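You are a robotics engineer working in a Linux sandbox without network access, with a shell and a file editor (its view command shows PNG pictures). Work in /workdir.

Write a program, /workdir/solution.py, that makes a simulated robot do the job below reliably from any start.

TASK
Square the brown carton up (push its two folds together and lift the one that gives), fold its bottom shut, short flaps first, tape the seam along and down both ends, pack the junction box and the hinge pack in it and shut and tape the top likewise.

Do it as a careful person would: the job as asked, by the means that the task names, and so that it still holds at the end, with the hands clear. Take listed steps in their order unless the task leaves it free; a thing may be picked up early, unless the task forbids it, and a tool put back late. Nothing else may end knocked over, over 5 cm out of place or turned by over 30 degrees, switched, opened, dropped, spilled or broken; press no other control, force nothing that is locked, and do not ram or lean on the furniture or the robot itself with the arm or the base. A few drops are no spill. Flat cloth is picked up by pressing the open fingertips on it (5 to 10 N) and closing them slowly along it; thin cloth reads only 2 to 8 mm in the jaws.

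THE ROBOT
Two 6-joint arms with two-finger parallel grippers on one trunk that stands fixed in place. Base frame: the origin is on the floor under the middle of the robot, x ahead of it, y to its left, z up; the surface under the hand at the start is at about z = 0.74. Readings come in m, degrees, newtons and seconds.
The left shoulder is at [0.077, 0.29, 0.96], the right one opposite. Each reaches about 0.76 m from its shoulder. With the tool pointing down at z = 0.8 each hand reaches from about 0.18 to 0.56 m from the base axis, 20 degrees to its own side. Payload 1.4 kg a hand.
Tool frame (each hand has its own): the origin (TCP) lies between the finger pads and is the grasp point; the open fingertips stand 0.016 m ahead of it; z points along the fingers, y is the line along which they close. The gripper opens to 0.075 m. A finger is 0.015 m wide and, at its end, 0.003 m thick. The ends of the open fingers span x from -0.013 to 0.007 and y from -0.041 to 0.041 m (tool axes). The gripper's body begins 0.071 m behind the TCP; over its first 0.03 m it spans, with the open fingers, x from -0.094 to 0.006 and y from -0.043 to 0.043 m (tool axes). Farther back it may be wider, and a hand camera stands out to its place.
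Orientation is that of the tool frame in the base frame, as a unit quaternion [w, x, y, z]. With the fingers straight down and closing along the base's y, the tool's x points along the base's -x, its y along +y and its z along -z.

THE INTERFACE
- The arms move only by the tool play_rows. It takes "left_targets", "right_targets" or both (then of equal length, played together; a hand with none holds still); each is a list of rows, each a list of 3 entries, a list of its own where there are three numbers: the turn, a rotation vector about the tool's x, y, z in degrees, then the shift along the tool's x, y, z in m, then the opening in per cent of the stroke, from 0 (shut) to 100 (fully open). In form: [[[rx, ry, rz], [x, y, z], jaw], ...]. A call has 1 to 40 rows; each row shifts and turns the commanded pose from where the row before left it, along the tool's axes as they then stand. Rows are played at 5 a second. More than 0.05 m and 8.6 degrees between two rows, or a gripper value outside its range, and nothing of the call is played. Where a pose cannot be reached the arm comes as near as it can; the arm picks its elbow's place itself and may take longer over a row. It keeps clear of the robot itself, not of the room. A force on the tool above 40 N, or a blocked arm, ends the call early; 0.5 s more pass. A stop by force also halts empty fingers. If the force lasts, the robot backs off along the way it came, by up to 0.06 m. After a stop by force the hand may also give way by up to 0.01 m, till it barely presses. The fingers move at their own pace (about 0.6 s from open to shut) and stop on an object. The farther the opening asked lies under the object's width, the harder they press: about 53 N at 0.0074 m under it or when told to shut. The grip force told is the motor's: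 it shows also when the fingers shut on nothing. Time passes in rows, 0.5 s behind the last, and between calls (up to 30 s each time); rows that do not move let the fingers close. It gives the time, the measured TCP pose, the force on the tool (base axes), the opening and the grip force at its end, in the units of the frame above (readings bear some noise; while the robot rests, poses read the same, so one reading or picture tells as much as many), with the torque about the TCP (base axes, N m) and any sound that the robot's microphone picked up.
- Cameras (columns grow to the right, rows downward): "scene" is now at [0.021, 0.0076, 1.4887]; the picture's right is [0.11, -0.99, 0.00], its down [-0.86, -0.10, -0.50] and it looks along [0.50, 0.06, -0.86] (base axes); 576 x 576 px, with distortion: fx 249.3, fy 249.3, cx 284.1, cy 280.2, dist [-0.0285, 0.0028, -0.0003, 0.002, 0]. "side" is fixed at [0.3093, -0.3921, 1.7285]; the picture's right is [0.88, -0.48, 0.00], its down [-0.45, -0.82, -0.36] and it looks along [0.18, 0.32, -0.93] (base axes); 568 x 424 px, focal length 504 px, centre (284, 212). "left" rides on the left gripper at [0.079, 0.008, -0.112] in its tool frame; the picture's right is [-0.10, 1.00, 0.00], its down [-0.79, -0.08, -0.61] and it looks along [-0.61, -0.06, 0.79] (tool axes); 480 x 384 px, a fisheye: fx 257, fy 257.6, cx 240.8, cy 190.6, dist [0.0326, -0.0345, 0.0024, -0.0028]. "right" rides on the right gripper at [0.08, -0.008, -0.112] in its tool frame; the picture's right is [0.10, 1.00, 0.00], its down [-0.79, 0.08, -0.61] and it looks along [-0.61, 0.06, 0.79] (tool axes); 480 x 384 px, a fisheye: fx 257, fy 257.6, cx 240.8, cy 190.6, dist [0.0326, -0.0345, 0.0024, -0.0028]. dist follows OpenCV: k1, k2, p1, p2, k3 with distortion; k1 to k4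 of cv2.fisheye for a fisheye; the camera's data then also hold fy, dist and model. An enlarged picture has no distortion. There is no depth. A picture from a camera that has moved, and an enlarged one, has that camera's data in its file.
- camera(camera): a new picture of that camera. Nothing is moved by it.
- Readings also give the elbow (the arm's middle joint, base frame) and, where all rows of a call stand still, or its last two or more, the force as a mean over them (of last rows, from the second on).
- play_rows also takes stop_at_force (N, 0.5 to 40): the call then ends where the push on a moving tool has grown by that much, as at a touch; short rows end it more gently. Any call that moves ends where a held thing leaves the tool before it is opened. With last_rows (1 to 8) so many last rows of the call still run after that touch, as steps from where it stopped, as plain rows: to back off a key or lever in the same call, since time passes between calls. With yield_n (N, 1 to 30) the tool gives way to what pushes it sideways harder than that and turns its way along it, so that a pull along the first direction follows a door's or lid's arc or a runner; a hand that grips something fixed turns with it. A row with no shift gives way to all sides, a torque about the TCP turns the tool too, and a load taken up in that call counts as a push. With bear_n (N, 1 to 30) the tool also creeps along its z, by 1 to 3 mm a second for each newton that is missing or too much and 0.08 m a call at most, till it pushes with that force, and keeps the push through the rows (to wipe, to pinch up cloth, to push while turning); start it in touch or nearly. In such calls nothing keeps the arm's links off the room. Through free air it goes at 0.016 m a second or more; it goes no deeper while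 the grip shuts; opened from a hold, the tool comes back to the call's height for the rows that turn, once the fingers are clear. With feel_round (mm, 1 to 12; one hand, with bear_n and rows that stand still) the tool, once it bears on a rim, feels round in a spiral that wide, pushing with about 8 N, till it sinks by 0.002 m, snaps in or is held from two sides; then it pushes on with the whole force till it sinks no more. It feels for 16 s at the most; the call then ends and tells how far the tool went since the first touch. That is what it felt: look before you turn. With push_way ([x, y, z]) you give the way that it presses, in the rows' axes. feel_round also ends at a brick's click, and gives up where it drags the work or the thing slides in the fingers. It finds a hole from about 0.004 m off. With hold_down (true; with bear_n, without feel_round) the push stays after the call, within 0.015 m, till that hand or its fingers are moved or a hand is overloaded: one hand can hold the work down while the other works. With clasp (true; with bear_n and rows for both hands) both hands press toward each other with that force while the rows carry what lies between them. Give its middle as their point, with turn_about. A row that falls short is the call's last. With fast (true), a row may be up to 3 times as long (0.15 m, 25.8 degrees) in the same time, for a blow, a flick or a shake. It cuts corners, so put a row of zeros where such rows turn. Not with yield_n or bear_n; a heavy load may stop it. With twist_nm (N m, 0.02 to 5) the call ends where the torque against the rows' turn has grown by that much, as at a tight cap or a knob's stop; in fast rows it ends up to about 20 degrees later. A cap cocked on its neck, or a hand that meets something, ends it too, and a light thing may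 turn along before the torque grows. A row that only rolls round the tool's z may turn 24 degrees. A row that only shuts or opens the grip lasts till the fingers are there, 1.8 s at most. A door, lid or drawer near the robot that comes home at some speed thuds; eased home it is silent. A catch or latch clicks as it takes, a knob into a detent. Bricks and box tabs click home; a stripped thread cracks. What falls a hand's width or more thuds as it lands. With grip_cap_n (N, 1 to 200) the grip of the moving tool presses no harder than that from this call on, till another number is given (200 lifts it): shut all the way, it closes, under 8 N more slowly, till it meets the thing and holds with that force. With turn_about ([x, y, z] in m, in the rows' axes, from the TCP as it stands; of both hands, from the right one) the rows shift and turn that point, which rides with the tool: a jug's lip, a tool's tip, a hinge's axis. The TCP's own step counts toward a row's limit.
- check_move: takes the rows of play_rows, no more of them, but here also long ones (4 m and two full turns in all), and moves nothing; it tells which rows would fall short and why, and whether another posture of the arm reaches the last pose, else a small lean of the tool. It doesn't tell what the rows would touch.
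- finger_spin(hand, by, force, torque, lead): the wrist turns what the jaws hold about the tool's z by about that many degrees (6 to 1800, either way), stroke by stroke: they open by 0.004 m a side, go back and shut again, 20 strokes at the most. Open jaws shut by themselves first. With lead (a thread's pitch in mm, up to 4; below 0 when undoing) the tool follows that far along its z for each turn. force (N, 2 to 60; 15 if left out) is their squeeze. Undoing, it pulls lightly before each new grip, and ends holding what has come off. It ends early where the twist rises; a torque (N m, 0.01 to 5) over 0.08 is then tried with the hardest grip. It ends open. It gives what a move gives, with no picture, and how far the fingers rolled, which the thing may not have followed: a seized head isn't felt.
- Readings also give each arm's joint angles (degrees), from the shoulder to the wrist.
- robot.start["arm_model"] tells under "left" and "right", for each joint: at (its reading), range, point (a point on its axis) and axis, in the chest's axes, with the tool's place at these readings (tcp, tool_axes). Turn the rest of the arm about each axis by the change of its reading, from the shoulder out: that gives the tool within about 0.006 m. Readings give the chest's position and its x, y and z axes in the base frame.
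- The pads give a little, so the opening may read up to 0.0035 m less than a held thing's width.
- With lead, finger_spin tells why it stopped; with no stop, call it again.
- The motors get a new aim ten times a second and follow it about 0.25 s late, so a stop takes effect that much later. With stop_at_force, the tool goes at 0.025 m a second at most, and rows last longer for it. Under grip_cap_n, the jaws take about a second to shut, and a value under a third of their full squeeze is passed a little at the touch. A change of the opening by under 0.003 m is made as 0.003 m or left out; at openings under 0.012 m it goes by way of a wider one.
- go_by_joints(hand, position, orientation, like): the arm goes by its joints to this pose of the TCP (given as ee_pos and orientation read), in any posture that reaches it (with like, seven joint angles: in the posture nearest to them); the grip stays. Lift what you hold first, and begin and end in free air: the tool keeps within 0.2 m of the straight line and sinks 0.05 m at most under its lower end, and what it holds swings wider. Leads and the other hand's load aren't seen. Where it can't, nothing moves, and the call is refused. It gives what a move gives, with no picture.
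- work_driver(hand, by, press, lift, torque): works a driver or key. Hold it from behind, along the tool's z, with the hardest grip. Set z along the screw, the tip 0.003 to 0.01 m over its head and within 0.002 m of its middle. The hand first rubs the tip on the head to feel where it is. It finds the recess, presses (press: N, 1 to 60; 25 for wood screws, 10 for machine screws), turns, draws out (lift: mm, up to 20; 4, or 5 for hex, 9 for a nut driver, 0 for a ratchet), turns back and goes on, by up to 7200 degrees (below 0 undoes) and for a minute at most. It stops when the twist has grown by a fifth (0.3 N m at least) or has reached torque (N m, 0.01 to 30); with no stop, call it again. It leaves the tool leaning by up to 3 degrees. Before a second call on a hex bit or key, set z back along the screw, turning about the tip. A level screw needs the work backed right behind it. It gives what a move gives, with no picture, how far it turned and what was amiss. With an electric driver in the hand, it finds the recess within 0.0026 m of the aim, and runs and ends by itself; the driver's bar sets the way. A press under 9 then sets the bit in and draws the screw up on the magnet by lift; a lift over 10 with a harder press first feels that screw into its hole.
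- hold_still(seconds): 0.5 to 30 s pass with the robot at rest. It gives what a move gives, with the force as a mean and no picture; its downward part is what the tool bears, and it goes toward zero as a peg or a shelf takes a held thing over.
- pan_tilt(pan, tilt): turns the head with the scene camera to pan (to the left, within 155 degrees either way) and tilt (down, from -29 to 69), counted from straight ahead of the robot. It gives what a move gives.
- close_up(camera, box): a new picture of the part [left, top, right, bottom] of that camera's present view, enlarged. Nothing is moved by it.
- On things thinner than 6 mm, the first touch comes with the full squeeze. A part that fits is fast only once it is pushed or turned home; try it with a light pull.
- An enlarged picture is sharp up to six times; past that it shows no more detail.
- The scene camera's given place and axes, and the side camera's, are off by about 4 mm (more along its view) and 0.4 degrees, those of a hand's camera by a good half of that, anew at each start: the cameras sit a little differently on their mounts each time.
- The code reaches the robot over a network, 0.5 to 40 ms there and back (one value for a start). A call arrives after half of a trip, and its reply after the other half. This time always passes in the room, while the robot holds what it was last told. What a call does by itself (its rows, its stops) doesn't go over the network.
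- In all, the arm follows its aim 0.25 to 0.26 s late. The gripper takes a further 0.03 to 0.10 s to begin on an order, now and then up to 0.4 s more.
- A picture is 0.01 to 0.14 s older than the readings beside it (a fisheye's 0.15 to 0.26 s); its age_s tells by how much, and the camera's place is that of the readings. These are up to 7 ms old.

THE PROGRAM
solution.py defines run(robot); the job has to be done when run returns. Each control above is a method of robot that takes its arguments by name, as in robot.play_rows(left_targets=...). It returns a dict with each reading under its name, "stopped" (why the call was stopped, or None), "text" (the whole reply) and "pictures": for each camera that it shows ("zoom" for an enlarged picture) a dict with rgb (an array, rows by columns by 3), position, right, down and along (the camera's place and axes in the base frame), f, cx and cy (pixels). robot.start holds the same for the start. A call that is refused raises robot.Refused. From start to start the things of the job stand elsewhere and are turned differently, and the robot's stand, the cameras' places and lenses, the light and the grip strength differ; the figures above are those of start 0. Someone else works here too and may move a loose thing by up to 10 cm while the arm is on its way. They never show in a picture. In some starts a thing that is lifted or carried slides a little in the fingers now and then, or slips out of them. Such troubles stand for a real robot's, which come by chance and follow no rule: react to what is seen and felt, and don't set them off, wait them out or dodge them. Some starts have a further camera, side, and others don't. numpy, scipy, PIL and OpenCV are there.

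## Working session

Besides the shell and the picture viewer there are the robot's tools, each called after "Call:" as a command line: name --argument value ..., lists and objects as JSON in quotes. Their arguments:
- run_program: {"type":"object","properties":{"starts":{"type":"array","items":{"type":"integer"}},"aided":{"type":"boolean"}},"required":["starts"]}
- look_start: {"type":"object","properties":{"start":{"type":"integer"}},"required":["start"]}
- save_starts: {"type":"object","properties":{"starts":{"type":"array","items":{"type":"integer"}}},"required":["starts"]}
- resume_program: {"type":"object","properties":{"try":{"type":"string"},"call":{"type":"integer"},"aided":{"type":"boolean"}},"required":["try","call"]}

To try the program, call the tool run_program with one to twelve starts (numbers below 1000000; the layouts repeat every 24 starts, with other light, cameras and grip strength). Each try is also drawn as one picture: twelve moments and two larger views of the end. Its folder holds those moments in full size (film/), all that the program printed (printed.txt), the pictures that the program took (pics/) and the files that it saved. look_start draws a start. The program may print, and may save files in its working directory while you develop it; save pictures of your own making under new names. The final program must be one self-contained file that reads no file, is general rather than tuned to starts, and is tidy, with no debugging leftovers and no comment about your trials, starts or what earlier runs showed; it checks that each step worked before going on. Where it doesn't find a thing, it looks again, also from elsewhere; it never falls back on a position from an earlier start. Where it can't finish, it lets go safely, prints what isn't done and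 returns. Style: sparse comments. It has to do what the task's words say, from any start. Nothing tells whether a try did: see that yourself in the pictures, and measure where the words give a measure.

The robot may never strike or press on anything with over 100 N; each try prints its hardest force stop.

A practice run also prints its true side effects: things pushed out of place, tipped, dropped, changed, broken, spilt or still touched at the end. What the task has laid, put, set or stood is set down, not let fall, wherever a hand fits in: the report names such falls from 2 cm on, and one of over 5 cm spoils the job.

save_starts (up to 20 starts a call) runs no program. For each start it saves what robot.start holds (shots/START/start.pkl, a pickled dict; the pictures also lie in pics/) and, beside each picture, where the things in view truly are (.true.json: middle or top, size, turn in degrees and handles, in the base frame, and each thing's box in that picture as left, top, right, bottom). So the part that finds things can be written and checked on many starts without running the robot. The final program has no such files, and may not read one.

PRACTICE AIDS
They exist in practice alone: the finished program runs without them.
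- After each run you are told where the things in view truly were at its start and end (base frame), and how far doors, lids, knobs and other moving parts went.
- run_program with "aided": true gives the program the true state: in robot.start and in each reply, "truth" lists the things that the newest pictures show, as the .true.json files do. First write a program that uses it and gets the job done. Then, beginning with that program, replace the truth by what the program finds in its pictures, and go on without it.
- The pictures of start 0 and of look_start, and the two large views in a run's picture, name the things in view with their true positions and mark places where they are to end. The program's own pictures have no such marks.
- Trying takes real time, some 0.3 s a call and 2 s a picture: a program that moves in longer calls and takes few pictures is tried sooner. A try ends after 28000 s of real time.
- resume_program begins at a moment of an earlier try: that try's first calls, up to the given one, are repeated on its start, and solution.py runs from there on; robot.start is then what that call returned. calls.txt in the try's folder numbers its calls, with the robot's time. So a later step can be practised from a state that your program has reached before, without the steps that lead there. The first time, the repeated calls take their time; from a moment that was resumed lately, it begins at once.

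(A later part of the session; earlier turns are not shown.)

```bash
cd /workdir && sed -n 1,250p src/work.py
```

```text
ORIGIN = np.zeros(3)
CUBE = np.array([(x, y, z) for x in (-1, 1) for y in (-1, 1) for z in (-1, 1)])
REST = {s: pose((0.36, k * 0.27 - 0.05, 1.03), down(-k * 15, 35)) for s, k in SIGN.items()}
NOSE, ROLLER, GUN_MIDDLE = vec(0.246, 0, -0.029), vec(0.2345, -0.0335, 0), vec(0.11, 0.015, 0)
CORNERED = -130
ENDS = dict(left=7, right=5)
ROLLED = 63
FLEX = 0.09


def bent(flaps, changes):
    return np.array([changes.get(i, a) for i, a in enumerate(flaps)], float)


def rim(K, angle, i):
    """The middle of the crease of the standing carton's upper flap i; x points inward and z up."""
    W = K @ boards(angle, ())[i % 4][0]
    return pose(at(W, Y * CREASES[i % 2]), rot(Z, heading(W[:3, 2])))


def reared(t):
    return pose(NOSE, rot(Y, 52 * t)) @ pose(-NOSE)


def astride(flip, lean, tilt):
    """The tool in the axes of a rim, closing across it."""
    return rot(Y, -lean) @ down(flip * 90, tilt)


class Work(Job):
    drag = 1.0

    def around(self, *carton, but=None):
        solids = [(pose((0.5, 0, self.z - 0.1)), vec(1, 1, 0.1))] + self.others(but)
        if carton:
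            K, angle, flaps = carton
            solids += [(K @ P, half) for n, (P, half) in enumerate(boards(angle, flaps)) if n - 4 != but]
        return solids

    def flat(self):
        K, angle, flaps = self.see()
        yaw = heading(K[:3, 0])
        return pose((*at(K, -X * arc(SHORT / 2, angle)[0])[:2], self.z), rot(Z, yaw)), yaw, angle, flaps

    def take_flap(self, back=0.0025):
        bot = self.bot
        C, yaw, *_ = self.flat()
        R = down(yaw + 180, 50, yaw + 90)
        hold = lambda h: tip(at(C, (0.075, 0.02, h)), down(-30, 45, -50))
        edge = lambda v, h: tip(at(C, (0.125, v, h)), R, vec(0, 0.0375, 0.016))
        self.move(left=hold(0.06), right=edge(-0.13, 0.04), jaws=dict(left=0, right=100))
        bot.play(left=bot.line("left", hold(0.02), speed=0.06), right=bot.line("right", edge(-0.128, 0.004), speed=0.06), rest=1); st("table", "left", "right")
        bot.go("right", edge(-0.107, 0.003), speed=0.02, rest=1); st("touch", "right")
        bot.go("left", hold(0.009), pressing("left", hold(0.009), -Z * 16), speed=0.05, rest=1); st("press", "left", "right")
        A = bot.cmd["right"] @ pose(-Z * back)
        bot.go("right", A, rest=1)
        bot.go("right", A @ pose(-Y * 0.03), speed=0.02, rest=1); st("hooked", "right")
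        bot.grip("right", 0, grip_cap_n=40); st("pinch", "right")
        bot.go("left", hold(0.012), hold(0.06)); st("free", "right")

    def crack_open(self):
        bot = self.bot
        C, yaw, _, flaps = self.flat()
        U = C[:3, 0]
        u, v, h = at(inv(C) @ bot.hand("right"), ORIGIN); print(u, v, h)
        stop = lambda h: tip(at(C, (-0.085, -0.02, h)), down(yaw + 80, 32, -45))
        self.move(left=stop(0.05))
        bot.go("left", stop(0.005), speed=0.05)

        def opened(a, push=20):
            c, s = arc(SHORT, a)
            T = pose(at(C, (u - SHORT + c, v, 0.048 + s)), down(yaw + 180, np.interp(a, (0, 45), (50, 58)), yaw + 90))
            return pressing("right", T, (c * Z - s * U) * push + Z, ORIGIN)

        bot.go("right", *[opened(a) for a in (15, 30, 45)], speed=0.05, rest=2); st("lifted", "right")
        bot.go("right", *[opened(a, 0) for a in (30, 15, 5)], speed=0.06); st("lowered", "right")
        bot.grip("right", 60)
        bot.play(left=bot.line("left", stop(0.06)), right=bot.line("right", shifted(bot.cmd["right"] @ pose(-Z * 0.05), -Z * 0.01), shifted(bot.cmd["right"] @ pose(-Z * 0.05), Z * 0.06))); st("free")

    def push_folds(self):
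        bot = self.bot
        C, yaw, angle, _ = self.flat()
        U = C[:3, 0]
        stop = lambda u, h: tip(at(C, (u, -0.01, h)), down(yaw + 90, 55, yaw + 20))

        def push(a, force=0.0, off=0.0):
            c, s = arc(1, a)
            u, h = (SHORT * c + 0.006, SHORT * s - 0.02) if a < 90 else (0.12 * c + 0.006 * s, 0.12 * s - 0.004 * c)
            along = (c * Z - s * U) - (c * U + s * Z) * np.interp(a, (20, 90, 130, 175), (2, 0.8, 0.8, 0))
            return pressing("right", tip(at(C, (0.1 + u + off, -0.01, BOARD + h)), down(yaw + 90, 25, yaw + 150)), unit(along) * force)

        self.move(left=stop(-0.12, 0.05), right=shifted(push(angle, 0, 0.025), Z * 0.05), jaws=dict(left=0, right=0))
        bot.play(left=bot.line("left", stop(-0.115, 0.004), stop(-0.098, 0.003), speed=0.05), right=bot.line("right", push(angle, 0, 0.02), push(angle), speed=0.05)); st("ready", "left", "right")
        left = [pressing("left", stop(-0.102, 0.003), U * 2)]
        bot.play(left=left, right=[push(a, 1.5 + a / 45) for a in np.arange(angle, 120, 4)]); st("a120", "left", "right")
        angles = np.linspace(120, 142, 8)
        bot.play(left=[stop(u, 0.003) for u in np.linspace(-0.104, -0.125, 8)], right=[push(a, 1.5 + a / 45) for a in angles], rest=25); st("top", "left", "right")
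        bot.play(right=[push(a) for a in np.arange(135, 75, -6)] + [push(80, 0, 0.02)], rest=2); st("back", "right")
        bot.play(left=bot.line("left", stop(-0.15, 0.02), stop(-0.16, 0.08)), right=bot.line("right", shifted(bot.cmd["right"], Z * 0.05))); st("free")

    def route(self, side, B, solids):
        bot = self.bot
        A, opening = bot.cmd[side], max(bot.opening(side), bot.jaw[side] * 0.00075)
        best = -np.inf, None
        clear = lambda T, up, back: shifted(T @ pose(-Z * back), Z * up)
        ways = [[]] + [[clear(T, up, back) for T in ends] for up, back in ((0, 0.05), (0.06, 0), (0.06, 0.05), (0.13, 0)) for ends in ((A,), (B,), (A, B))]
        ways += [[*way[:1], REST[side], *way[1:]] for way in ways[::3]]
        for way in ways:
            path = [A]
            for T in way + [B]:
                path += bot.swing(side, T, path[-1])
            ramp = np.arange(len(path)) * 0.25
            loss = 0.0
            for weight, score in ((1, clearance(side, np.array(path), solids, opening, bot.cargo[side]) / 0.025), (0.3, ik(side, np.array(path))[1] / 8)):
                loss += weight * (np.minimum(np.minimum(score[0] + ramp / 3, score[-1] + ramp[::-1] / 3), 1) - score).max()
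            if -loss > best[0]:
                best = -loss, path[1:]
            if loss < 0.1:
                break
        if best[0] < -0.4: print("!! route", side, best[0])
        return best[1]

    def travel(self, solids, jaws=None, **goals):
        return self.bot.play(**{s: self.route(s, T, solids) for s, T in goals.items()}, jaws=jaws)

    def stand(self, K, angle, flaps, spot, yaws):
        """Tips the lying carton up by the upper flap of one end and stands it at a spot."""
        bot = self.bot
        shape = boards(angle, flaps)
        i = max((4, 6), key=lambda i: (K @ shape[4 + i][0])[2, 3])
        facing = heading(-K[:3, 1])
        foot = pose((*at(K, -Y * (HEIGHT if flaps[0] > 45 else CREASES[0] + FLAP))[:2], self.z), rot(Z, facing))
        carton = lambda F, tilt: F @ pose(R=rot(Y, tilt)) @ inv(foot) @ K
        options = [(s, g, k) for s in (-0.05, -0.025, 0, 0.025, 0.05) for g in range(-45, 50, 15) for k in (1, -1)]
        grips = np.array([shape[4 + i][0] @ pose((s, FLAP / 2 - 0.032, 0), frame(rot(Z, g) @ -Y, k * Z)) for s, g, k in options])

        def hands(F, tilt, out=0.0):
            T = carton(F, np.clip(tilt, 30, 62)) @ grips
            T[:, :, 3] = (carton(F, tilt) @ pose(Y * out) @ grips)[:, :, 3]
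            return T @ pose(-TIP)

        best = -np.inf,
        for yaw in yaws:
            goal = pose(spot, rot(Z, facing + wrap(yaw + 90 - facing, 180))) @ pose(-X * (SHORT / 2 + BOARD))
            for side in SIDES:
                score = np.min([ease(side, hands(F, tilt, out), self.around(carton(F, tilt), angle, flaps, but=i), 0.04)
                                for F, tilt, out in ((foot, 0, 0.06), (foot, 0, 0), (foot, 30, 0), (goal, 62, 0), (goal, 90, 0), (goal, 90, 0.05))], 0)
                score = np.minimum(score, 1) - [abs(s) * 4 + abs(g) / 200 + abs(yaw - yaws[0]) / 100 for s, g, _ in options]
                if score.max() > best[0]:
                    best = score.max(), side, score.argmax(), goal
        score, side, n, goal = best; print("stand", round(score, 2), side, options[n], heading(goal[:3, 0]).round())
        if bot is None: return
        hand = lambda *state: hands(*state)[n]
        self.travel(self.around(K, angle, flaps), {side: 66}, **{**REST, side: hand(foot, 0, 0.06)})
        bot.go(side, hand(foot, 0), speed=0.06); st("in", side)
        bot.play(**{side: [hand(foot, tilt) for tilt in range(3, 31, 3)]}); st("raised", side)
        bot.grip(side, 0, grip_cap_n=45); st("pinch", side)
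        if bot.opening(side) < 0.001: snap(); raise Halt("missed")
        bot.go(side, hand(shifted(foot, Z * 0.025), 30), hand(shifted(goal, Z * 0.025), 62), speed=0.08, spin=25); st("over", side)
        bot.go(side, hand(goal, 62), speed=0.04); st("down", side)
        bot.grip(side, 30); st("loose", side)
        bot.play(**{side: [hand(goal, tilt) for tilt in range(64, 91, 2)]}, jaws={side: 45}); st("stood", side)
        bot.go(side, hand(goal, 90, 0.05), jaw=60, speed=0.06); st("free", side)

    def stroke(self, K, angle, flaps, by):
        """Turns the shut carton on the spot with a fingertip on each of two opposite walls."""
        bot, sense = self.bot, np.sign(by)
        yaw = heading(K[:3, 0])
        first = -90 - 14 * sense + wrap(yaw + 90 + 14 * sense, 90)
        by = sense * min(abs(by), 48 - sense * (first + 90))
        out, along = (LONG / 2 + BOARD, 0.04) if abs(wrap(first - yaw, 180)) < 45 else (SHORT / 2 + BOARD, 0.055)
        turns = np.linspace(0, by, 3 + int(abs(by) / 5))
        paths = {}
        for s in SIDES:
            walls = [pose(K[:3, 3], rot(Z, first + t + 180 * (s == "left"))) for t in turns]
            point = lambda n, gap: at(walls[n], (out + gap, sense * along, HEIGHT - 0.025))
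            R, score = attitude(s, [(point(n, 0.004), self.around(pose(K[:3, 3], rot(Z, turns[n]) @ K[:3, :3]), angle, flaps)) for n in (0, len(turns) // 2, -1)], like=down(-SIGN[s] * 75, 55)); print("  att", s, round(score, 2), R[:, 2].round(1), R[:, 0].round(1))
            paths[s] = [pressing(s, touch(point(n, gap), walls[n][:3, 0], R), -walls[n][:3, 0] * (0 if gap else self.drag))
                        for n, gap in [(0, 0.022)] + [(n, 0) for n in range(len(turns))] + [(-1, 0.022)]]
        self.travel(self.around(K, angle, flaps), dict.fromkeys(SIDES, 0), **{s: p[0] for s, p in paths.items()}); st("ready", *SIDES)
        bot.play(**{s: bot.line(s, p[1], speed=0.05) + p[2:-1] + p[-2:-1] + bot.line(s, p[-1], start=p[-2]) for s, p in paths.items()}); st(f"turned {yaw + by:.0f}", *SIDES)
        return by

    def centre(self, K, angle, flaps, spot, by):
        """Takes the shut carton's left and right corner between the open fingers and slides it to a spot."""
        bot = self.bot
        yaw = wrap(heading(K[:3, 0]) + 90, 180) - 90
        shift = np.r_[spot[:2] - K[:2, 3], 0]
        steps = np.linspace(0, 1, 3 + int(max(abs(by) / 4, np.linalg.norm(shift) / 0.01)))
        paths = {}
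        for s in SIDES:
            def hand(t, gap):
                C = pose(K[:3, 3] + t * shift, rot(Z, yaw + t * by + 180 * (s == "left")))
                inward = heading(C[:3, 0]) - 135
                off = np.clip(wrap(-SIGN[s] * 65 - inward), -16, 16)
                R = down(inward + off, 52)
                p = at(C, (LONG / 2 + BOARD, SHORT / 2 + BOARD, HEIGHT - 0.028)) + rot(Z, inward - off) @ X * 0.0375 - rot(Z, inward) @ X * (gap + 0.004)
                return pressing(s, tip(p, R), rot(Z, inward - 10) @ X * (0 if gap else 1 + self.drag))
            paths[s] = [hand(0, 0.05)] + [hand(t, 0) for t in steps] + [hand(1, 0.05)]; print("  margin", s, ik(s, np.array(paths[s]))[1].min().round())
        self.travel(self.around(K, angle, flaps), dict.fromkeys(SIDES, 100), **{s: p[0] for s, p in paths.items()}); st("ready", *SIDES)
        bot.play(**{s: bot.line(s, p[1], speed=0.06) for s, p in paths.items()}); st("clamped", *SIDES)
        bot.play(**{s: p[2:-1] for s, p in paths.items()}, rest=1); st("moved", *SIDES)
        bot.play(**{s: bot.line(s, p[-1], speed=0.08) for s, p in paths.items()}); st(f"centred {yaw + by:.0f} {spot}", *SIDES)

    def turn(self, spot, by):
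        """Turns the shut carton, and slides it back to the spot while its corners stand right for that."""
        K, angle, flaps = self.see()
        for _ in range(9):
            yaw = heading(K[:3, 0])
            away, slant = np.linalg.norm((spot[:2] - K[:2, 3]) / (0.025, 0.045)) > 1, wrap(yaw - CORNERED, 180)
            if abs(by) < 7 and not away:
                return K, angle, flaps
            if away and -24 < slant < 32:
                tried = np.clip(slant + by, -20, 22) - slant
                self.centre(K, angle, flaps, spot, tried)
            else:
                tried = self.stroke(K, angle, flaps, -slant if abs(by) < 7 else by)
            K, angle, flaps = self.see()
            by -= tried + wrap(heading(K[:3, 0]) - yaw - tried, 180)
        raise Halt("the carton does not turn")

    def topple(self, K, angle, flaps):
        """Lays the upside-down carton on its side: the left hand tips it, the right one stops its foot and then lets it down."""
        bot = self.bot
        tall, wide = HEIGHT + CREASES[0] + FLAP, SHORT + 2 * BOARD
        foot = pose((*K[:2, 3], self.z), rot(Z, -90 + wrap(heading(K[:3, 0]), 180))) @ pose(X * wide / 2)
        tilted = lambda a: foot @ pose(R=rot(Y, a))
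        solids = lambda a: self.around(tilted(a) @ inv(foot) @ K, angle, flaps)
        spots = dict(push=(vec(-wide, 0, tall - 0.025), -X), stop=(vec(0, 0, 0.006), X), catch=(vec(0.025 - wide, 0, tall), Z))
        place = lambda name, a, gap: at(tilted(a), spots[name][0] + spots[name][1] * gap)
        L, _ = attitude("left", [(place("push", a, 0.004), solids(a)) for a in (0, 45)], like=down(-70, 55))
        R, score = attitude("right", [(place("stop", 0, 0.004), solids(20))], like=down(70, 58) @ rot(Z, -90)); print(score, R.round(1))
        level = np.array([rot(tilted(68)[:3, 2], spin) @ down(heading(-foot[:3, 0]), lean) for spin in (0, -15, 15, -30, 30, -45, 45) for lean in (45, 35, 25)])
        C, score = attitude("right", [(place("catch", a, 0.01), solids(a)) for a in (40, 75)], 0.05, like=level[0], among=level); print(score, C.round(1))
        finger = lambda name, a, gap=0.0: touch(place(name, a, gap), tilted(a)[:3, :3] @ spots[name][1], dict(push=L, stop=R, catch=C)[name])
        self.travel(solids(0), dict.fromkeys(SIDES, 0), left=finger("push", 0, 0.025), right=shifted(finger("stop", 0, 0.025), Z * 0.02))
        bot.play(left=bot.line("left", finger("push", 0, 0.008), speed=0.05), right=bot.line("right", finger("stop", 0, 0.015), finger("stop", 0, 0.004), speed=0.05)); st("ready", *SIDES)
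        bot.play(left=[finger("push", a) for a in range(0, 23, 2)]); st("tilted", *SIDES)
        out = shifted(finger("stop", 0, 0.11), Z * 0.04)
        bot.go("right", out, shifted(out, Z * 0.19), shifted(finger("catch", 60), Z * 0.05), finger("catch", 42, 0.008), jaw=66); st("catch", *SIDES)
        bot.play(left=[finger("push", a) for a in range(24, 45, 2)]); st("tipped", *SIDES); snap(0.5, "scene")
        for r in (range(42, 60, 3), range(60, 76, 3)):
            bot.play(left=bot.line("left", finger("push", 44, 0.04)), right=[finger("catch", a) for a in r]); st("down", *SIDES)
        bot.go("right", shifted(finger("catch", 75), foot[:3, 0] * 0.08 + Z * 0.01)); st("free", *SIDES)

    def fold(self, K, angle, flaps, top=100):
        """Folds both short flaps in, each with the pad of an open finger."""
        bot, start = self.bot, min(flaps[5], flaps[7])

        def hand(s, tilt, a, gap=0.002, force=0.0):
```

```bash
cd /workdir && sed -n 250,460p src/work.py
```

```text
        def hand(s, tilt, a, gap=0.002, force=0.0):
            E = rim(K, angle, ENDS[s])
            R = E[:3, :3] @ astride(SIGN[s], np.interp(a, (0, 60), (25, 35)), tilt)
            point = vec(0.006 * np.clip(tilt / 20, 0, 1), SIGN[s] * 0.019, 0.016)
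            T = tip(at(E, rot(Y, a) @ (-gap, -SIGN[s] * 0.022, 0.051)), R, point)
            return pressing(s, T, E[:3, :3] @ rot(Y, max(a - 10, 0)) @ X * force, point) if force else T, point

        def felt(s):
            x, _, z = at(inv(rim(K, angle, ENDS[s])) @ bot.hand(s), hand(s, tilts[s], 0)[1])
            return vec(z - 0.002, x)

        options = np.arange(0, 45, 4)
        tilts = {s: options[np.argmax(np.min([ease(s, np.array([hand(s, tilt, a)[0] for tilt in options]), self.around(K, angle, bent(flaps, {5: a, 7: a}), but=i), 0.038)
                                              for a in np.linspace(start, top, 4)], 0))] for s, i in ENDS.items()}; print("fold", tilts)
        ready = {s: hand(s, tilts[s], flaps[i], 0.014)[0] for s, i in ENDS.items()}
        self.travel(self.around(K, angle, flaps), dict.fromkeys(SIDES, 51), **{s: shifted(T, Z * 0.03) for s, T in ready.items()})
        bot.play(**{s: bot.line(s, T, hand(s, tilts[s], start, force=1)[0], speed=0.04) for s, T in ready.items()}); st("touch", *SIDES)
        now, force = start, 2.5
        for _ in range(14):
            aim = min(now + 14, top)
            ok = bot.play(**{s: [blend(bot.cmd[s], hand(s, tilts[s], aim, force=force)[0], t) for t in (0.5, 1)] for s in SIDES})
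            now = heading(felt("left") + felt("right")); st(f"fold {now:.0f} {force:.1f}", *SIDES)
            force = np.clip(force + np.clip((aim - now - 3) / 5, -1, 2), 1, 8)
            if not ok or now > top - 6:
                break
        self.robot.hold_still(seconds=3)
        bot.play(**{s: [hand(s, tilts[s], top - 25 * t, force=force * max(0, 0.6 - t))[0] for t in np.linspace(0.2, 1, 5)] for s in SIDES})
        bot.play(**{s: bot.line(s, shifted(bot.cmd[s], Z * 0.05), speed=0.07) for s in SIDES}); st("released", *SIDES)

    def nip(self, K, angle, flaps):
        """Squeezes the right short flap toward its wall so that it stays down; the left hand holds the other one down."""
        bot = self.bot
        E, F = rim(K, angle, 5), rim(K, angle, 7)
        options = [(lean, tilt, aside) for lean in (10, 15, 20) for tilt in range(-16, 33, 4) for aside in (0, 0.012, 0.024, 0.036)]
        hand = lambda lean, tilt, aside, inside, h, wide: tip(at(E, (inside, aside, h)), E[:3, :3] @ astride(-1, lean, tilt), vec(0, wide / 2, 0.016))
        way = (0.036, 0.055, 0.056), (0.036, -0.042, 0.056), (0.028, -0.042, 0.029)
        solids = self.around(K, angle, bent(flaps, {5: 180, 7: 95}))
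        score = np.min([ease("right", np.array([hand(*o, *w) for o in options]), solids, w[2] + 0.012) for w in way], 0); print("nip", score.max().round(2), options[score.argmax()])
        over, deep, shut = (hand(*options[score.argmax()], *w) for w in way)
        L, score = attitude("left", [(at(F, (0.034, aside, 0.004)), self.around(K, angle, bent(flaps, {4: far, 5: 90, 6: near}), but=7))
                                     for aside, far, near in ((-0.025, 40, 0), (-0.025, 64, 0), (0.005, 31, 40))], like=down(heading(F[:3, 0]) + 22, 50)); print("hold", score.round(2), L[:, 2].round(1), L[:, 0].round(1))
        hold = lambda h: touch(at(F, (0.034, -0.025, h)), Z, L)
        self.travel(self.around(K, angle, flaps), dict(left=0, right=75), left=hold(0.055), right=over)
        bot.play(left=bot.line("left", pressing("left", hold(-0.005), -Z * 3), speed=0.04), right=bot.line("right", pressing("right", deep, -Z * 2), speed=0.04), rest=1); st("deep", *SIDES)
        bot.settle(right=deep); st("settled", *SIDES)
        bot.go("right", shifted(bot.cmd["right"], (shut - deep)[:3, 3]), jaw=39, rest=25, grip_cap_n=200); st("nipped", *SIDES)
        bot.go("right", deep, over, jaw=75, speed=0.05); st("free", *SIDES)

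    def pinch(self, K, angle, flaps, i):
        """Pinches a long flap at its right corner; gives the hand's way between two angles of the flap."""
        bot, E, flip = self.bot, rim(K, angle, i), i - 5
        hand = lambda lead, tilt, a: E @ pose(rot(Y, a) @ (0, -0.086 * flip, 0.057), astride(flip, -max(a, lead), tilt))
        options = [(lead, tilt) for lead in (-12, 0, 12, 24) for tilt in range(0, 100, 5)]
        score = np.min([ease("right", np.array([hand(*o, a) for o in options]) @ pose(-Z * back), self.around(K, angle, bent(flaps, {i: a}), but=i), wide)
                        for a, back, wide in ((flaps[i], 0.05, 0.04), (flaps[i], 0, 0.04), (30, 0.05, 0.02), (45, 0, 0), (ROLLED, 0, 0))], 0)
        score = np.minimum(score, 1) - [abs(lead) / 150 + abs(tilt - 65) / 500 for lead, tilt in options]; print("roll", score.max().round(2), options[score.argmax()])
        way = lambda a: hand(*options[score.argmax()], a)
        self.travel(self.around(K, angle, flaps), dict(right=53), right=way(flaps[i]) @ pose(-Z * 0.05))
        bot.go("right", way(flaps[i]), speed=0.06)
        bot.grip("right", 0, grip_cap_n=45); st("pinch", *SIDES)
        return lambda a, b, down: [pressing("right", way(a + t * (b - a)), -Z * np.interp(t, (0, 1), down), ORIGIN) for t in np.linspace(0, 1, 2 + int(abs(b - a) / 5))]

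    def roll(self, K, angle, flaps):
        """Rolls the long flaps in one after the other; then the left hand catches both."""
        bot = self.bot

        def let_go():
            bot.grip("right", 25)
            bot.go("right", bot.cmd["right"] @ pose(-Z * 0.055)); st("free", *SIDES)

        way = self.pinch(K, angle, flaps, 4)
        bot.play(right=way(flaps[4], ROLLED, (0, 2.5)), rest=20); st("rolled", *SIDES)
        bot.play(right=way(ROLLED, 32, (2.5, 0)))
        let_go()
        bot.go("left", shifted(bot.cmd["left"], -K[:3, 2] * 0.03), speed=0.04); st("slid", "left")
        way = self.pinch(K, angle, bent(flaps, {4: 32}), 6)
        bot.play(right=way(flaps[6], 42, (0, 3.5))); st("rolled", *SIDES); snap()
        bot.go("left", shifted(bot.hand("left") @ pose(-Z * 0.06), Z * 0.005), speed=0.06); st("out", *SIDES)
        bot.play(right=way(42, ROLLED, (3.5, 4))); st("rolled", *SIDES)
        self.straddle(K, angle, bent(flaps, {4: 32, 6: ROLLED})); snap()
        bot.play(right=way(ROLLED, 45, (4, 0))); st("back", *SIDES)
        let_go()
        self.press(K)

    def lid_hold(self, K, h, aside=0.0, u=-0.068):
        return tip(at(K, (u, HEIGHT + h, aside)), down(heading(K[:3, 0]) + 22, 50), vec(0.006, 0, 0.016))

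    def straddle(self, K, angle, flaps):
        aside = FLAP / 2 * (np.sin(np.radians(flaps[4])) - np.sin(np.radians(flaps[6])))
        self.travel(self.around(K, angle, flaps), dict(left=100), left=self.lid_hold(K, 0.08, aside)); st("over", "left")
        self.bot.go("left", self.lid_hold(K, 0.045, aside), self.lid_hold(K, 0.035), speed=0.04); st("astride", "left")

    def press(self, K):
        """Presses both long flaps flat with the left hand and keeps it there."""
        self.bot.go("left", pressing("left", self.lid_hold(K, 0.015), -Z * 6), speed=0.04, jaw=75); st("on", "left")
        self.bot.go("left", pressing("left", self.lid_hold(K, 0), -Z * 16), speed=0.05, jaw=55, rest=1); st("on", "left")

    def shut(self):
        self.fold(*self.see())
        self.nip(*self.see())
        self.roll(*self.see())

    def gun_way(self, G, grip):
        """The hand's poses as the gun, loosely held, is stood up on its nose."""
        yaw = heading(G[:3, 0])
        first = max(range(0, 45, 5), key=lambda lean: min(ik("right", pose(at(G, grip + Z * h), down(yaw, lean)))[1] for h in (0, 0.08)) - lean / 4)
        return [pose(at(G @ reared(t), grip), down(yaw, first + (75 - first) * t)) for t in np.linspace(0, 1, 18)]

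    def take_gun(self, solids):
        bot, G = self.bot, self.gun()
        way = self.gun_way(G, vec(-0.003, 0, -0.003))
        self.travel(solids, dict(right=80), right=shifted(way[0], Z * 0.07))
        bot.go("right", way[0], speed=0.06)
        bot.grip("right", 0, grip_cap_n=6)
        bot.load["right"] = 2.2, ORIGIN
        bot.play(right=way, rest=2)
        bot.grip("right", 0, grip_cap_n=200)
        self.H = inv(way[-1]) @ G @ reared(1)
        bot.load["right"] = 3.3, at(self.H, GUN_MIDDLE)
        bot.go("right", shifted(way[-1], Z * 0.12)); gst(bot, "lifted")

    def lay_gun(self, G):
        bot = self.bot
        way = self.gun_way(G, inv(self.H)[:3, 3] * (1, 0, 1))
        T = G @ reared(1) @ inv(self.H)
        self.move(right=shifted(T, Z * 0.12))
        bot.go("right", shifted(T, Z * 0.03))
        bot.go("right", T, speed=0.03, rest=1); gst(bot, "nose")
        bot.load["right"] = 1.0, ORIGIN
        bot.grip("right", 0, grip_cap_n=6)
        bot.play(right=bot.line("right", way[-1]) + way[::-1], rest=1); gst(bot, "laid")
        bot.load["right"] = 0.0, TIP
        bot.grip("right", 70, grip_cap_n=200)
        bot.go("right", shifted(way[0], Z * 0.08))

    def tape(self, K):
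        """Draws tape from the seam's middle to its right end and down that end."""
        bot, U, fix = self.bot, K[:3, 0], np.zeros(3)
        R = rot(Z, heading(-U) - 5) @ rot(Y, 35) @ rot(X, 90)
        place = lambda u, h: tip(at(K, (u, HEIGHT + h, 0)) + fix, R, ROLLER) @ inv(self.H)

        def lead(u, h, way=ORIGIN, force=0.0, left=None):
            roller = at(self.H, ROLLER)
            T = pressing("right", place(u, h), way * force, roller)
            bot.play(left=left, right=bot.line("right", T, speed=0.06))
            error = at(K, (u, HEIGHT + h, 0)) - at(bot.hand("right") + FLEX * (place(u, h) - T), roller)
            fix[:] = np.clip(fix + 0.45 * (error - way * (error @ way)), -0.04, 0.04); gs(bot, error @ K[:3, :3] * -1000)
            return -error[2]

        self.move(right=place(0.12, 0.07))
        bot.go("right", place(-0.015, 0.04), rest=1); gst(bot, "over")
        self.H = inv(bot.hand("right")) @ guntruth(bot)
        lead(-0.015, 0.018)
        lead(-0.015, 0.012, -Z, 3)
        K = shifted(K, Z * np.median([lead(u, 0.012, -Z, 7) for u in np.linspace(-0.015, 0.095, 9)]))
        lead(0.098, 0.012, -Z)
        lead(0.126, 0.012, left=bot.line("left", pressing("left", self.lid_hold(K, 0, u=-0.025), -Z * 19)))
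        for _ in range(3):
            lead(0.126, -0.024)
            lead(0.12, -0.024)
            steps = [(-0.024, force) for force in (0, 1.5, 3, 4.5)] + [(-depth, 5) for depth in (0.018, 0.012, 0.01, 0.02, 0.03, 0.04, 0.048, 0.055)]
            if all(h + lead(0.116, h, -U, force) < -0.001 for h, force in steps):
                break
            bot.go("right", place(0.126, 0.012))
        lead(0.116, -0.056, -U)
        bot.go("right", place(0.135, -0.05), place(0.135, 0.07))

    def slots(self, K, half, far):
        """Ways of a thing onto the carton's floor along its far or near wall, leaned to give the fingers room."""
        floor = pose(at(K, -Y * (CREASES[1] - BOARD / 2)), rot(Z, heading(K[:3, 0])))
        across = np.cross(K[:3, 3] - BASE["left"], Z)
        ends = [floor @ pose((u, far * (0.033 - half[1]), 0.003), rot(X, far * lean)) @ pose((0, far * half[1], half[2])) for u in (-0.03, -0.022) for lean in (12, 16, 20)]
        return [[blend(pose(at(floor, (-0.012, 0, 0.225)), rot(across, lean) @ Q[:3, :3]), Q, t) for t in (0, 0.5, 0.85, 1)] for lean in (15, 30, 45) for Q in ends]

    def grasp(self, side, P, half, ways, solids):
        """The best grip across a thing's width for taking it from P along one of the ways."""
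        options = [(along, lean, flip) for along in (0, -0.012, 0.012, -0.024) for lean in range(-24, 62, 6) for flip in (0, 180)]
        grips = np.array([pose(R=rot(Z, flip)) @ pose((along, 0, half[2] - 0.007 - abs(lean) / 8000), down(0, lean)) for along, lean, flip in options])
        take = np.min([ease(side, shifted(P, Z * h) @ grips, solids, 0.075) for h in (0, 0.05)], 0)
        score = np.array([np.min([take, *(ease(side, Q @ grips, solids, 2 * half[1] + 0.008) for Q in way)], 0) for way in ways])
        score = np.minimum(score, 0.7) - [abs(along) * 8 + abs(lean) / 500 for along, lean, _ in options]
        way, grip = np.unravel_index(score.argmax(), score.shape); print("grasp", side, score.max().round(2), way, options[grip])
        return score.max(), grips[grip], ways[way]

    def carry(self, side, P, half, grip, way, solids):
        bot = self.bot
        self.travel(solids + [(P, half)], {side: 100}, **{**REST, side: shifted(P, Z * 0.05) @ grip})
        bot.go(side, P @ grip, speed=0.07)
        bot.grip(side, 0, grip_cap_n=18); st("taken", side)
        if bot.opening(side) > 0.025:
            bot.load[side], bot.cargo[side] = (1.3, inv(grip)[:3, 3]), at(inv(grip), CUBE * half)
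            if bot.go(side, shifted(P, Z * 0.05) @ grip) and self.travel(solids, **{side: way[0] @ grip}) and bot.go(side, *[Q @ grip for Q in way[1:-1]], speed=0.08):
                st("near", side); snap()
                bot.go(side, way[-1] @ grip, speed=0.03); st("down", side)
                bot.load[side] = 0.0, TIP
                bot.grip(side, min(100, (bot.opening(side) + 0.009) / 0.00075))
                bot.go(side, bot.cmd[side] @ pose(-Z * 0.03), speed=0.04); st("off", side)
                bot.go(side, *[Q @ grip for Q in way[-3::-1]])
        bot.load[side], bot.cargo[side] = (0.0, TIP), np.zeros((0, 3))
        bot.grip(side, 100, grip_cap_n=200)

    def pack(self, name, far):
        K, angle, flaps = self.see()
        P, half = self.good(name)
        solids = self.around(K, angle, flaps, but=name)
        score, grip, way = self.grasp("left", P, half, self.slots(K, half, far), solids)
        self.carry("left", P, half, grip, way, solids)
```

```bash
cd /workdir && cat src/dev.py; for e in 30 49 50 52; do echo "--- e$e"; cat exp/e$e.py; done; cat tools/mk.py tools/last.sh tools/lib.py tools/off.py
```

```text
import copy, pickle, time, os, json
np.set_printoptions(precision=4, suppress=True, linewidth=200)


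class Counter:
    def __init__(self, robot, n):
        self._r, self.n, self.start, self.Refused = robot, n, robot.start, robot.Refused

    def __getattr__(self, name):
        f = getattr(self._r, name)
        def call(**k):
            self.n += 1
            return f(**k)
        return call


class Dev(Bot):
    job = None

    def __init__(self, robot):
        st = globals().get("RESUME")
        Bot.__init__(self, Counter(robot, st["n"] if st else 0))
        self.log, self.truth, self.cams = [], {}, {}
        if st:
            self.cmd = {s: np.array(v) for s, v in st["cmd"].items()}
            self.sent = {s: np.array(v) for s, v in st["sent"].items()}
            self.drag = {s: np.array(v) for s, v in st["drag"].items()}
            self.jaw = st["jaw"]
            self.truth = st["truth"]
            self.offset, self.load = st["offset"], st["load"]
        self.note(robot.start)

    def note(self, r):
        self.fresh = set()
        for t in r.get("truth", []) or []:
            n = t["name"].replace("brown carton ", "")
            self.truth[n] = t
            self.fresh.add(n)

    def after(self):
        self.note(self.last)
        self.log.append(dict(n=self.robot.n, offset=dict(self.offset), load=dict(self.load), job=copy.deepcopy({k: v for k, v in vars(self.job).items() if k not in ("bot", "robot", "top")}) if self.job else None, cmd={s: T.tolist() for s, T in self.cmd.items()}, sent={s: T.tolist() for s, T in self.sent.items()}, drag={s: T.tolist() for s, T in self.drag.items()}, jaw=dict(self.jaw), truth=dict(self.truth), fresh=list(self.fresh),
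                             r={k: v for k, v in self.last.items() if k not in ("pictures", "truth")}))
        pickle.dump(self.log, open("log.pkl", "wb"))
        extra = [l for l in self.last["text"].split("\n") if not re.match(r"(left|right)[_ ](ee_pos|orientation|force|mean force|torque|opening|finger_force|joint|elbow)|chest|head|clock|stopped in|stops so far", l)]
        if extra:
            print(*[e.replace("heard: ", "*") for e in extra], end=" ")

    def show(self, tag, *sides):
        print(f"[{self.robot.n}] {tag}", end="")
        for s in sides:
            M, C = self.hand(s), self.cmd[s]
            print(f" {s[0].upper()}: p", M[:3, 3].round(3), "dp", ((M[:3, 3] - C[:3, 3]) * 1000).round(0).astype(int),
                  "F", self.force(s).round(0).astype(int), "op", round(self.opening(s) * 1000, 1), end="")
        print()

    def carton(self):
        T = self.truth
        f = lambda n: (("%d" if n in self.fresh else "(%d)") % T[n]["now"]) if n in T else "?"
        c = T.get("inside", {})
        print("     walls", f("left wall"), f("right wall"), f("back wall"), "| bot LRFB", *[f(s + " bottom flap") for s in ("left", "right", "front", "back")],
              "| top", *[f(s + " top flap") for s in ("left", "right", "front", "back")], "|", c.get("top"), c.get("yaw"),
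              *([T["brown carton"]["centre"], T["brown carton"]["tilt"]] if "brown carton" in self.fresh else []))

    def zoom(self, cam, P, size):
        if cam not in self.cams or cam in SIDES:
            self.cams[cam] = {k: v for k, v in self.robot.camera(camera=cam)["pictures"][cam].items()}
        c = self.cams[cam]
        u = project(c, P)
        h = size / 2 * c["f"] / ((np.asarray(P) - c["position"]) @ c["along"])
        H, W = c["rgb"].shape[:2]
        box = [max(0, u[0] - h), max(0, u[1] - h), min(W, u[0] + h), min(H, u[1] + h)]
        try:
            r = self.robot.close_up(camera=cam, box=[int(round(v)) for v in box])
        except self.robot.Refused as e:
            print("zoom refused", e); return
        self.note(r)
        r["pictures"]["zoom"]["rgb"]
        return r["pictures"]["zoom"]

    def head(self, P):
        d = np.asarray(P) - vec(0, 0, 1.5)
        self.last = self.robot.pan_tilt(pan=float(np.degrees(np.arctan2(d[1], d[0]))), tilt=float(min(68, np.degrees(np.arctan2(-d[2], np.hypot(*d[:2]))))))
        self.cams.pop("scene", None)
        self.after()


def quiet(fn):
    """Sends the prints to out.txt."""
    def run(robot):
        import contextlib, traceback
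        with open("out.txt", "w") as f, contextlib.redirect_stdout(f):
            try:
                fn(robot)
            except Exception:
                traceback.print_exc(file=f)
    return run


def flat(b):
    c=b.truth["inside"]; z=b.truth["junction box"]["foot_top_z"][0]
    return pose([c["top"][0],c["top"][1],z],rot(Z,c["yaw"]))@pose([0,0.0397,0]), c["yaw"]


def gunframe(b):
    g = b.truth["red tape gun"]
    return pose(g["handles"][0], rot(Z, g["yaw"]))


def guntruth(b):
    g = b.truth["red tape gun"]; h = vec(*g["handles"][0]); d = vec(*g["centre"]) - h
    R0 = b.read("right")[:3, :3] @ (b.job.H[:3, :3] if hasattr(b.job, "H") else np.array([[0, 0, -1], [0, 1, 0], [1, 0, 0.0]]))
    def err(w):
        R = expm(w) @ R0
        return np.r_[(R @ vec(0.0933, 0.0173, 0) - d) * 10, R[2, 2] - np.cos(np.radians(g["tilt"])), w * 0.02]
    return pose(h, expm(least_squares(err, np.zeros(3)).x) @ R0)


WALLS = ("front", "right", "back", "left")


def cartontruth(b):
    T = b.truth
    th = [T[n]["now"] if n != "back wall" else 180 - T[n]["now"] for n in ("left wall", "right wall", "back wall") if n in b.fresh] or [getattr(b, "th", 2 if "left wall" not in T else T["left wall"]["now"])]
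    b.th = th = th[0]
    names = ["brown carton"] + [w + " wall" for w in WALLS[1:]] + [w + e for e in (" bottom flap", " top flap") for w in WALLS]
    flaps = vec(*[T[n]["now"] if n in T else 0 for n in names[4:]])
    A, B = [], []
    for n, (P, half) in zip(names, boards(th, flaps)):
        if n in b.fresh:
            A.append(P[:3, 3]); B.append(T[n]["centre"])
            if "pivot" in T[n] and "flap" in n:
                A.append(at(P, Y * FLAP / 2 * (1 if "bottom" in n else -1))); B.append(T[n]["pivot"])
    if "inside" in b.fresh:
        A.append(vec(-arc(SHORT / 2, th)[0], -0.0397, 0)); B.append(T["inside"]["top"])
    c = T.get("brown carton") or T["inside"]
    K = T.get("K")
    if K is None:
        K = pose(T["inside"]["top"], rot(Z, c["yaw"])) @ pose(Y * 0.0397)
    if len(A) > 1:
        A, B = np.array(A), np.array(B)
        K = nudged(K, least_squares(lambda d: np.r_[(at(nudged(K, d), A) - B).ravel(), d * 0.002], np.zeros(6)).x)
    T["K"] = K
    return K, th, flaps


class Aided(Work):
    flipped = True

    def see(self):
        return self.truly()

    def truly(self):
        K, a, f = cartontruth(self.bot)
        if self.flipped:
            K, a, f = K @ pose(R=rot(Z, 180)), 180 - a, f[[4, 7, 6, 5, 0, 3, 2, 1]]
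        if K[1, 0] > 0 and K[2, 1] > 0.7:
            K, f = K @ pose((0, 0, arc(SHORT, a)[1] - SHORT), rot(Y, 180)), f[[2, 3, 0, 1, 6, 7, 4, 5]]
        return K, a, f

    def flat(self):
        K, angle, flaps = cartontruth(self.bot)
        yaw = heading(K[:3, 0])
        return pose((*at(K, -X * arc(SHORT / 2, angle)[0])[:2], self.z), rot(Z, yaw)), yaw, angle, flaps

    def gun(self):
        return gunframe(self.bot)

    def good(self, name):
        t = self.bot.truth[name]
        return pose(t["centre"], rot(Z, t["yaw"])), vec(*t["size"]) / 2

    def others(self, but=None):
        return [(pose(t["centre"], rot(Z, t["yaw"])), vec(*t["size"]) / 2) for n, t in self.bot.truth.items() if n in ("junction box", "hinge pack", "red tape gun") and n != but and t["foot_top_z"][0] < self.z + 0.003]


def begin(robot):
    b = Dev(robot)
    j = Aided(b)
    b.job = j
    if "RESUME" in globals():
        vars(j).update(RESUME["job"])
    def st(tag, *sides):
        K, th, f = cartontruth(b)
        s = f"[{b.robot.n}] {tag} K{K[:3, 3].round(3)} ypr{Rotation.from_matrix(K[:3, :3]).as_euler('ZYX', True).round().astype(int)} th {th:.0f} " + (f"FRBL {f.round().astype(int)}" if abs(f - getattr(b, "f0", 999)).max() > 2.5 else "")
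        if "FRBL" in s: b.f0 = f
        for h in sides:
            s += f" {h[0].upper()}{(at(inv(K) @ b.hand(h), TIP) * 1000).round().astype(int)} F{b.force(h).round().astype(int)} o{b.opening(h) * 1000:.1f}"
        print(re.sub(r"\[ +", "[", re.sub(" +", " ", s)))
    def snap(size=0.45, cam="side", P=None):
        b.zoom(cam if cam != "side" or "side" in robot.start["pictures"] else "scene", cartontruth(b)[0][:3, 3] if P is None else P, size)
    globals().update(st=st, snap=snap)
    return b, j
GROL = vec(0.2345, -0.0335, 0)


def GR(h, a):
    x = vec(np.cos(np.radians(a)), 0, -np.sin(np.radians(a))); y = vec(-x[2], 0, x[0])
    return rot(Z, h) @ np.column_stack([x, y, np.cross(x, y)])


def gst(b, tag):
    G = guntruth(b); K, th, f = cartontruth(b)
    K = b.job.truly()[0]; I = lambda v: " ".join(str(int(round(x))) for x in np.ravel(v))
    print(b.robot.n, tag, "K", I(K[:2, 3] * 1000), I(heading(K[:3, 0])), "roller", I((at(inv(K) @ G, GROL) - Y * HEIGHT) * 1000), "hat", I([np.degrees(np.arctan2(G[0, 2], -G[1, 2])), np.degrees(np.arctan2(-G[2, 0], G[2, 1])), b.truth["red tape gun"]["tilt"]]), "F", I(b.force("right")),
          "" if "red tape gun" in b.fresh else "STALE")



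def gs(b, e):
    G = guntruth(b); K = b.job.truly()[0]; I = lambda v: " ".join(str(int(round(x))) for x in np.ravel(v))
    print("(" + I((at(inv(K) @ G, GROL) - Y * HEIGHT) * 1000), "|", I(e) + ")", end="")

--- e30

def run(robot):
    b,j=begin(robot)
    j.survey()
    for back in (0.0025,0.001,0):
        j.take_flap(back)
        if b.opening("right")>0.001: break
    else: return
    j.crack_open()
    j.push_folds()
    K,th,f=j.see()
    if abs(th-90)>6: snap(); return
    j.carry(K,f,pose((0.47,-0.08,0),rot(Z,-95)@rot(X,-90)))
    snap()
    K,th,f=j.see()
    j.fold(K,f,dict(left=(3,0),right=(1,0)),125,4)
    snap()
--- e49

def run(robot):
    b,j=begin(robot)
    G=j.gun()
    for half in (0,1):
        j.take_gun(j.around(*j.see()))
        j.tape(j.see()[0])
        j.lay_gun(G)
        b.go("left",shifted(b.hand("left"),Z*0.08)); st("free")
        snap(0.4,"scene")
        if half==0:
            K,a,f=j.turn(vec(0.45,-0.03,0),180)
            j.straddle(K,a,f); j.press(K)
--- e50

def run(robot):
    b,j=begin(robot)
    K,a,f=j.see()
    K,a,f=j.turn(vec(0.45,0.02,0),-177-heading(K[:3,0]))
    j.topple(K,a,f)
    j.flipped=False
    j.stand(*j.see(),vec(0.48,-0.03,j.z),(-55,-45,-35))
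    for name,far in (("hinge pack",-1),("junction box",1)):
        j.pack(name,far); snap(0.4,"scene")
        t=b.truth[name]; print(name,(at(inv(j.see()[0]),t["centre"])*1000).round(),t["yaw"],t["tilt"])
    K,a,f=j.see()
    j.drag=2
    K,a,f=j.turn(vec(0.48,-0.03,0),-108-heading(K[:3,0]))
    snap(0.4,"scene")
--- e52

SURVEY = ((0.44, 0.12, -0.28, 0, 15, 0), (0.33, 0.12, -0.22, -20, 30, -20), (0.36, 0.3, -0.48, -50, 20, -50), (0.48, 0.28, -0.44, -85, 5, -85),
          (0.5, 0.24, -0.2, -60, 45, -10), (0.44, 0.2, -0.08, -95, 35, -80), (0.5, 0.14, -0.12, -25, 40, -30), (0.42, -0.04, -0.34, -10, 45, -75),
          (0.42, 0.07, -0.33, 55, 20, -20))
def run(robot):
    b,j=begin(robot); self=j
    self.move(**PARK)
    self.robot.pan_tilt(pan=-10, tilt=58)
    r=self.robot.camera(camera="scene"); b.note(r)
    self.scene = dict(r["pictures"]["scene"].items())
    self.pixels = len(self.scene["rgb"])
    cams = [self.scene] + [self.zoom(vec(0.52, y, self.z), 0.55) for y in (0.2, -0.48, -0.14)]
    truth=dict(b.truth); shots=[]
    for x, *ys, z, yaw, lean, toward in SURVEY:
        self.move(rest=1, **{s: pose((x, y, z), down(SIGN[s] * yaw, lean, SIGN[s] * toward)) for s, y in zip(SIDES, ys)})
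        for s in SIDES:
            cam = dict(self.robot.camera(camera=s)["pictures"][s].items())
            shots.append((s, ik(s, b.read(s))[0], inv(b.read(s)) @ view(cam), cam))
    pickle.dump(dict(cams=cams,shots=shots,truth=truth),open("cal.pkl","wb"))
    j.move(**{s:pose((0.25,k*0.5,1.15),down(k*60,85)) for s,k in SIGN.items()})
    robot.pan_tilt(pan=120,tilt=0)
#!/usr/bin/env python3
"""mk.py exp.py [run_dir call]: builds solution.py for an experiment"""
import sys,pickle,glob
src=''.join(open(f'/workdir/src/{n}.py').read() for n in ('kin','eye','box','plan','bot','job','work','dev'))
if len(sys.argv)>2:
    d=glob.glob(f'/workdir/runs/{sys.argv[2]}*')[0]
    log=pickle.load(open(d+'/log.pkl','rb')); n=int(sys.argv[3])
    e=dict([l for l in log if l['n']<=n][-1],n=n,r=None)
    src+='\nRESUME=pickle.loads(%r)\n'%pickle.dumps(e)
open('/workdir/solution.py','w').write(src+open(sys.argv[1]).read()+'\nrun=quiet(run)\n')
#!/bin/bash
# last.sh [cols] [height] [n]: prints the newest try's output and makes v/a.png of its last n zooms
d=$(ls -d /workdir/runs/* | tail -1); echo $d; cut -c1-260 $d/out.txt
ls $d/pics/*zoom.png >/dev/null 2>&1 && python3 /workdir/tools/mont.py /workdir/v/a.png ${1:-4} ${2:-360} $(ls $d/pics/*zoom.png | tail -${3:-${1:-4}})
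exec(''.join(open(f'/workdir/src/{n}.py').read() for n in ('kin','eye','box','plan','bot','job','work','dev')))
exec(open('/workdir/tools/lib.py').read())
import glob
class Fake:
    Refused=Exception
    def __init__(s,r): s.start=r
def offline(prefix,n):
    global RESUME
    log=pickle.load(open(glob.glob(f'/workdir/runs/{prefix}*')[0]+'/log.pkl','rb'))
    RESUME=[l for l in log if l['n']<=n][-1]
    b,j=begin(Fake(dict(RESUME['r'],pictures={})))
    b.fresh=set(RESUME['fresh'])
    return b,j
def logof(prefix):
    return pickle.load(open(glob.glob(f'/workdir/runs/{prefix}*')[0]+'/log.pkl','rb'))
def truths(n):
    T={}
    for f in glob.glob(f'/workdir/shots/{n}/pics/*.true.json'):
        d=json.load(open(f))
        for t in (d if isinstance(d,list) else d.get('things',[])): T[t['name']]=t
    return T
```

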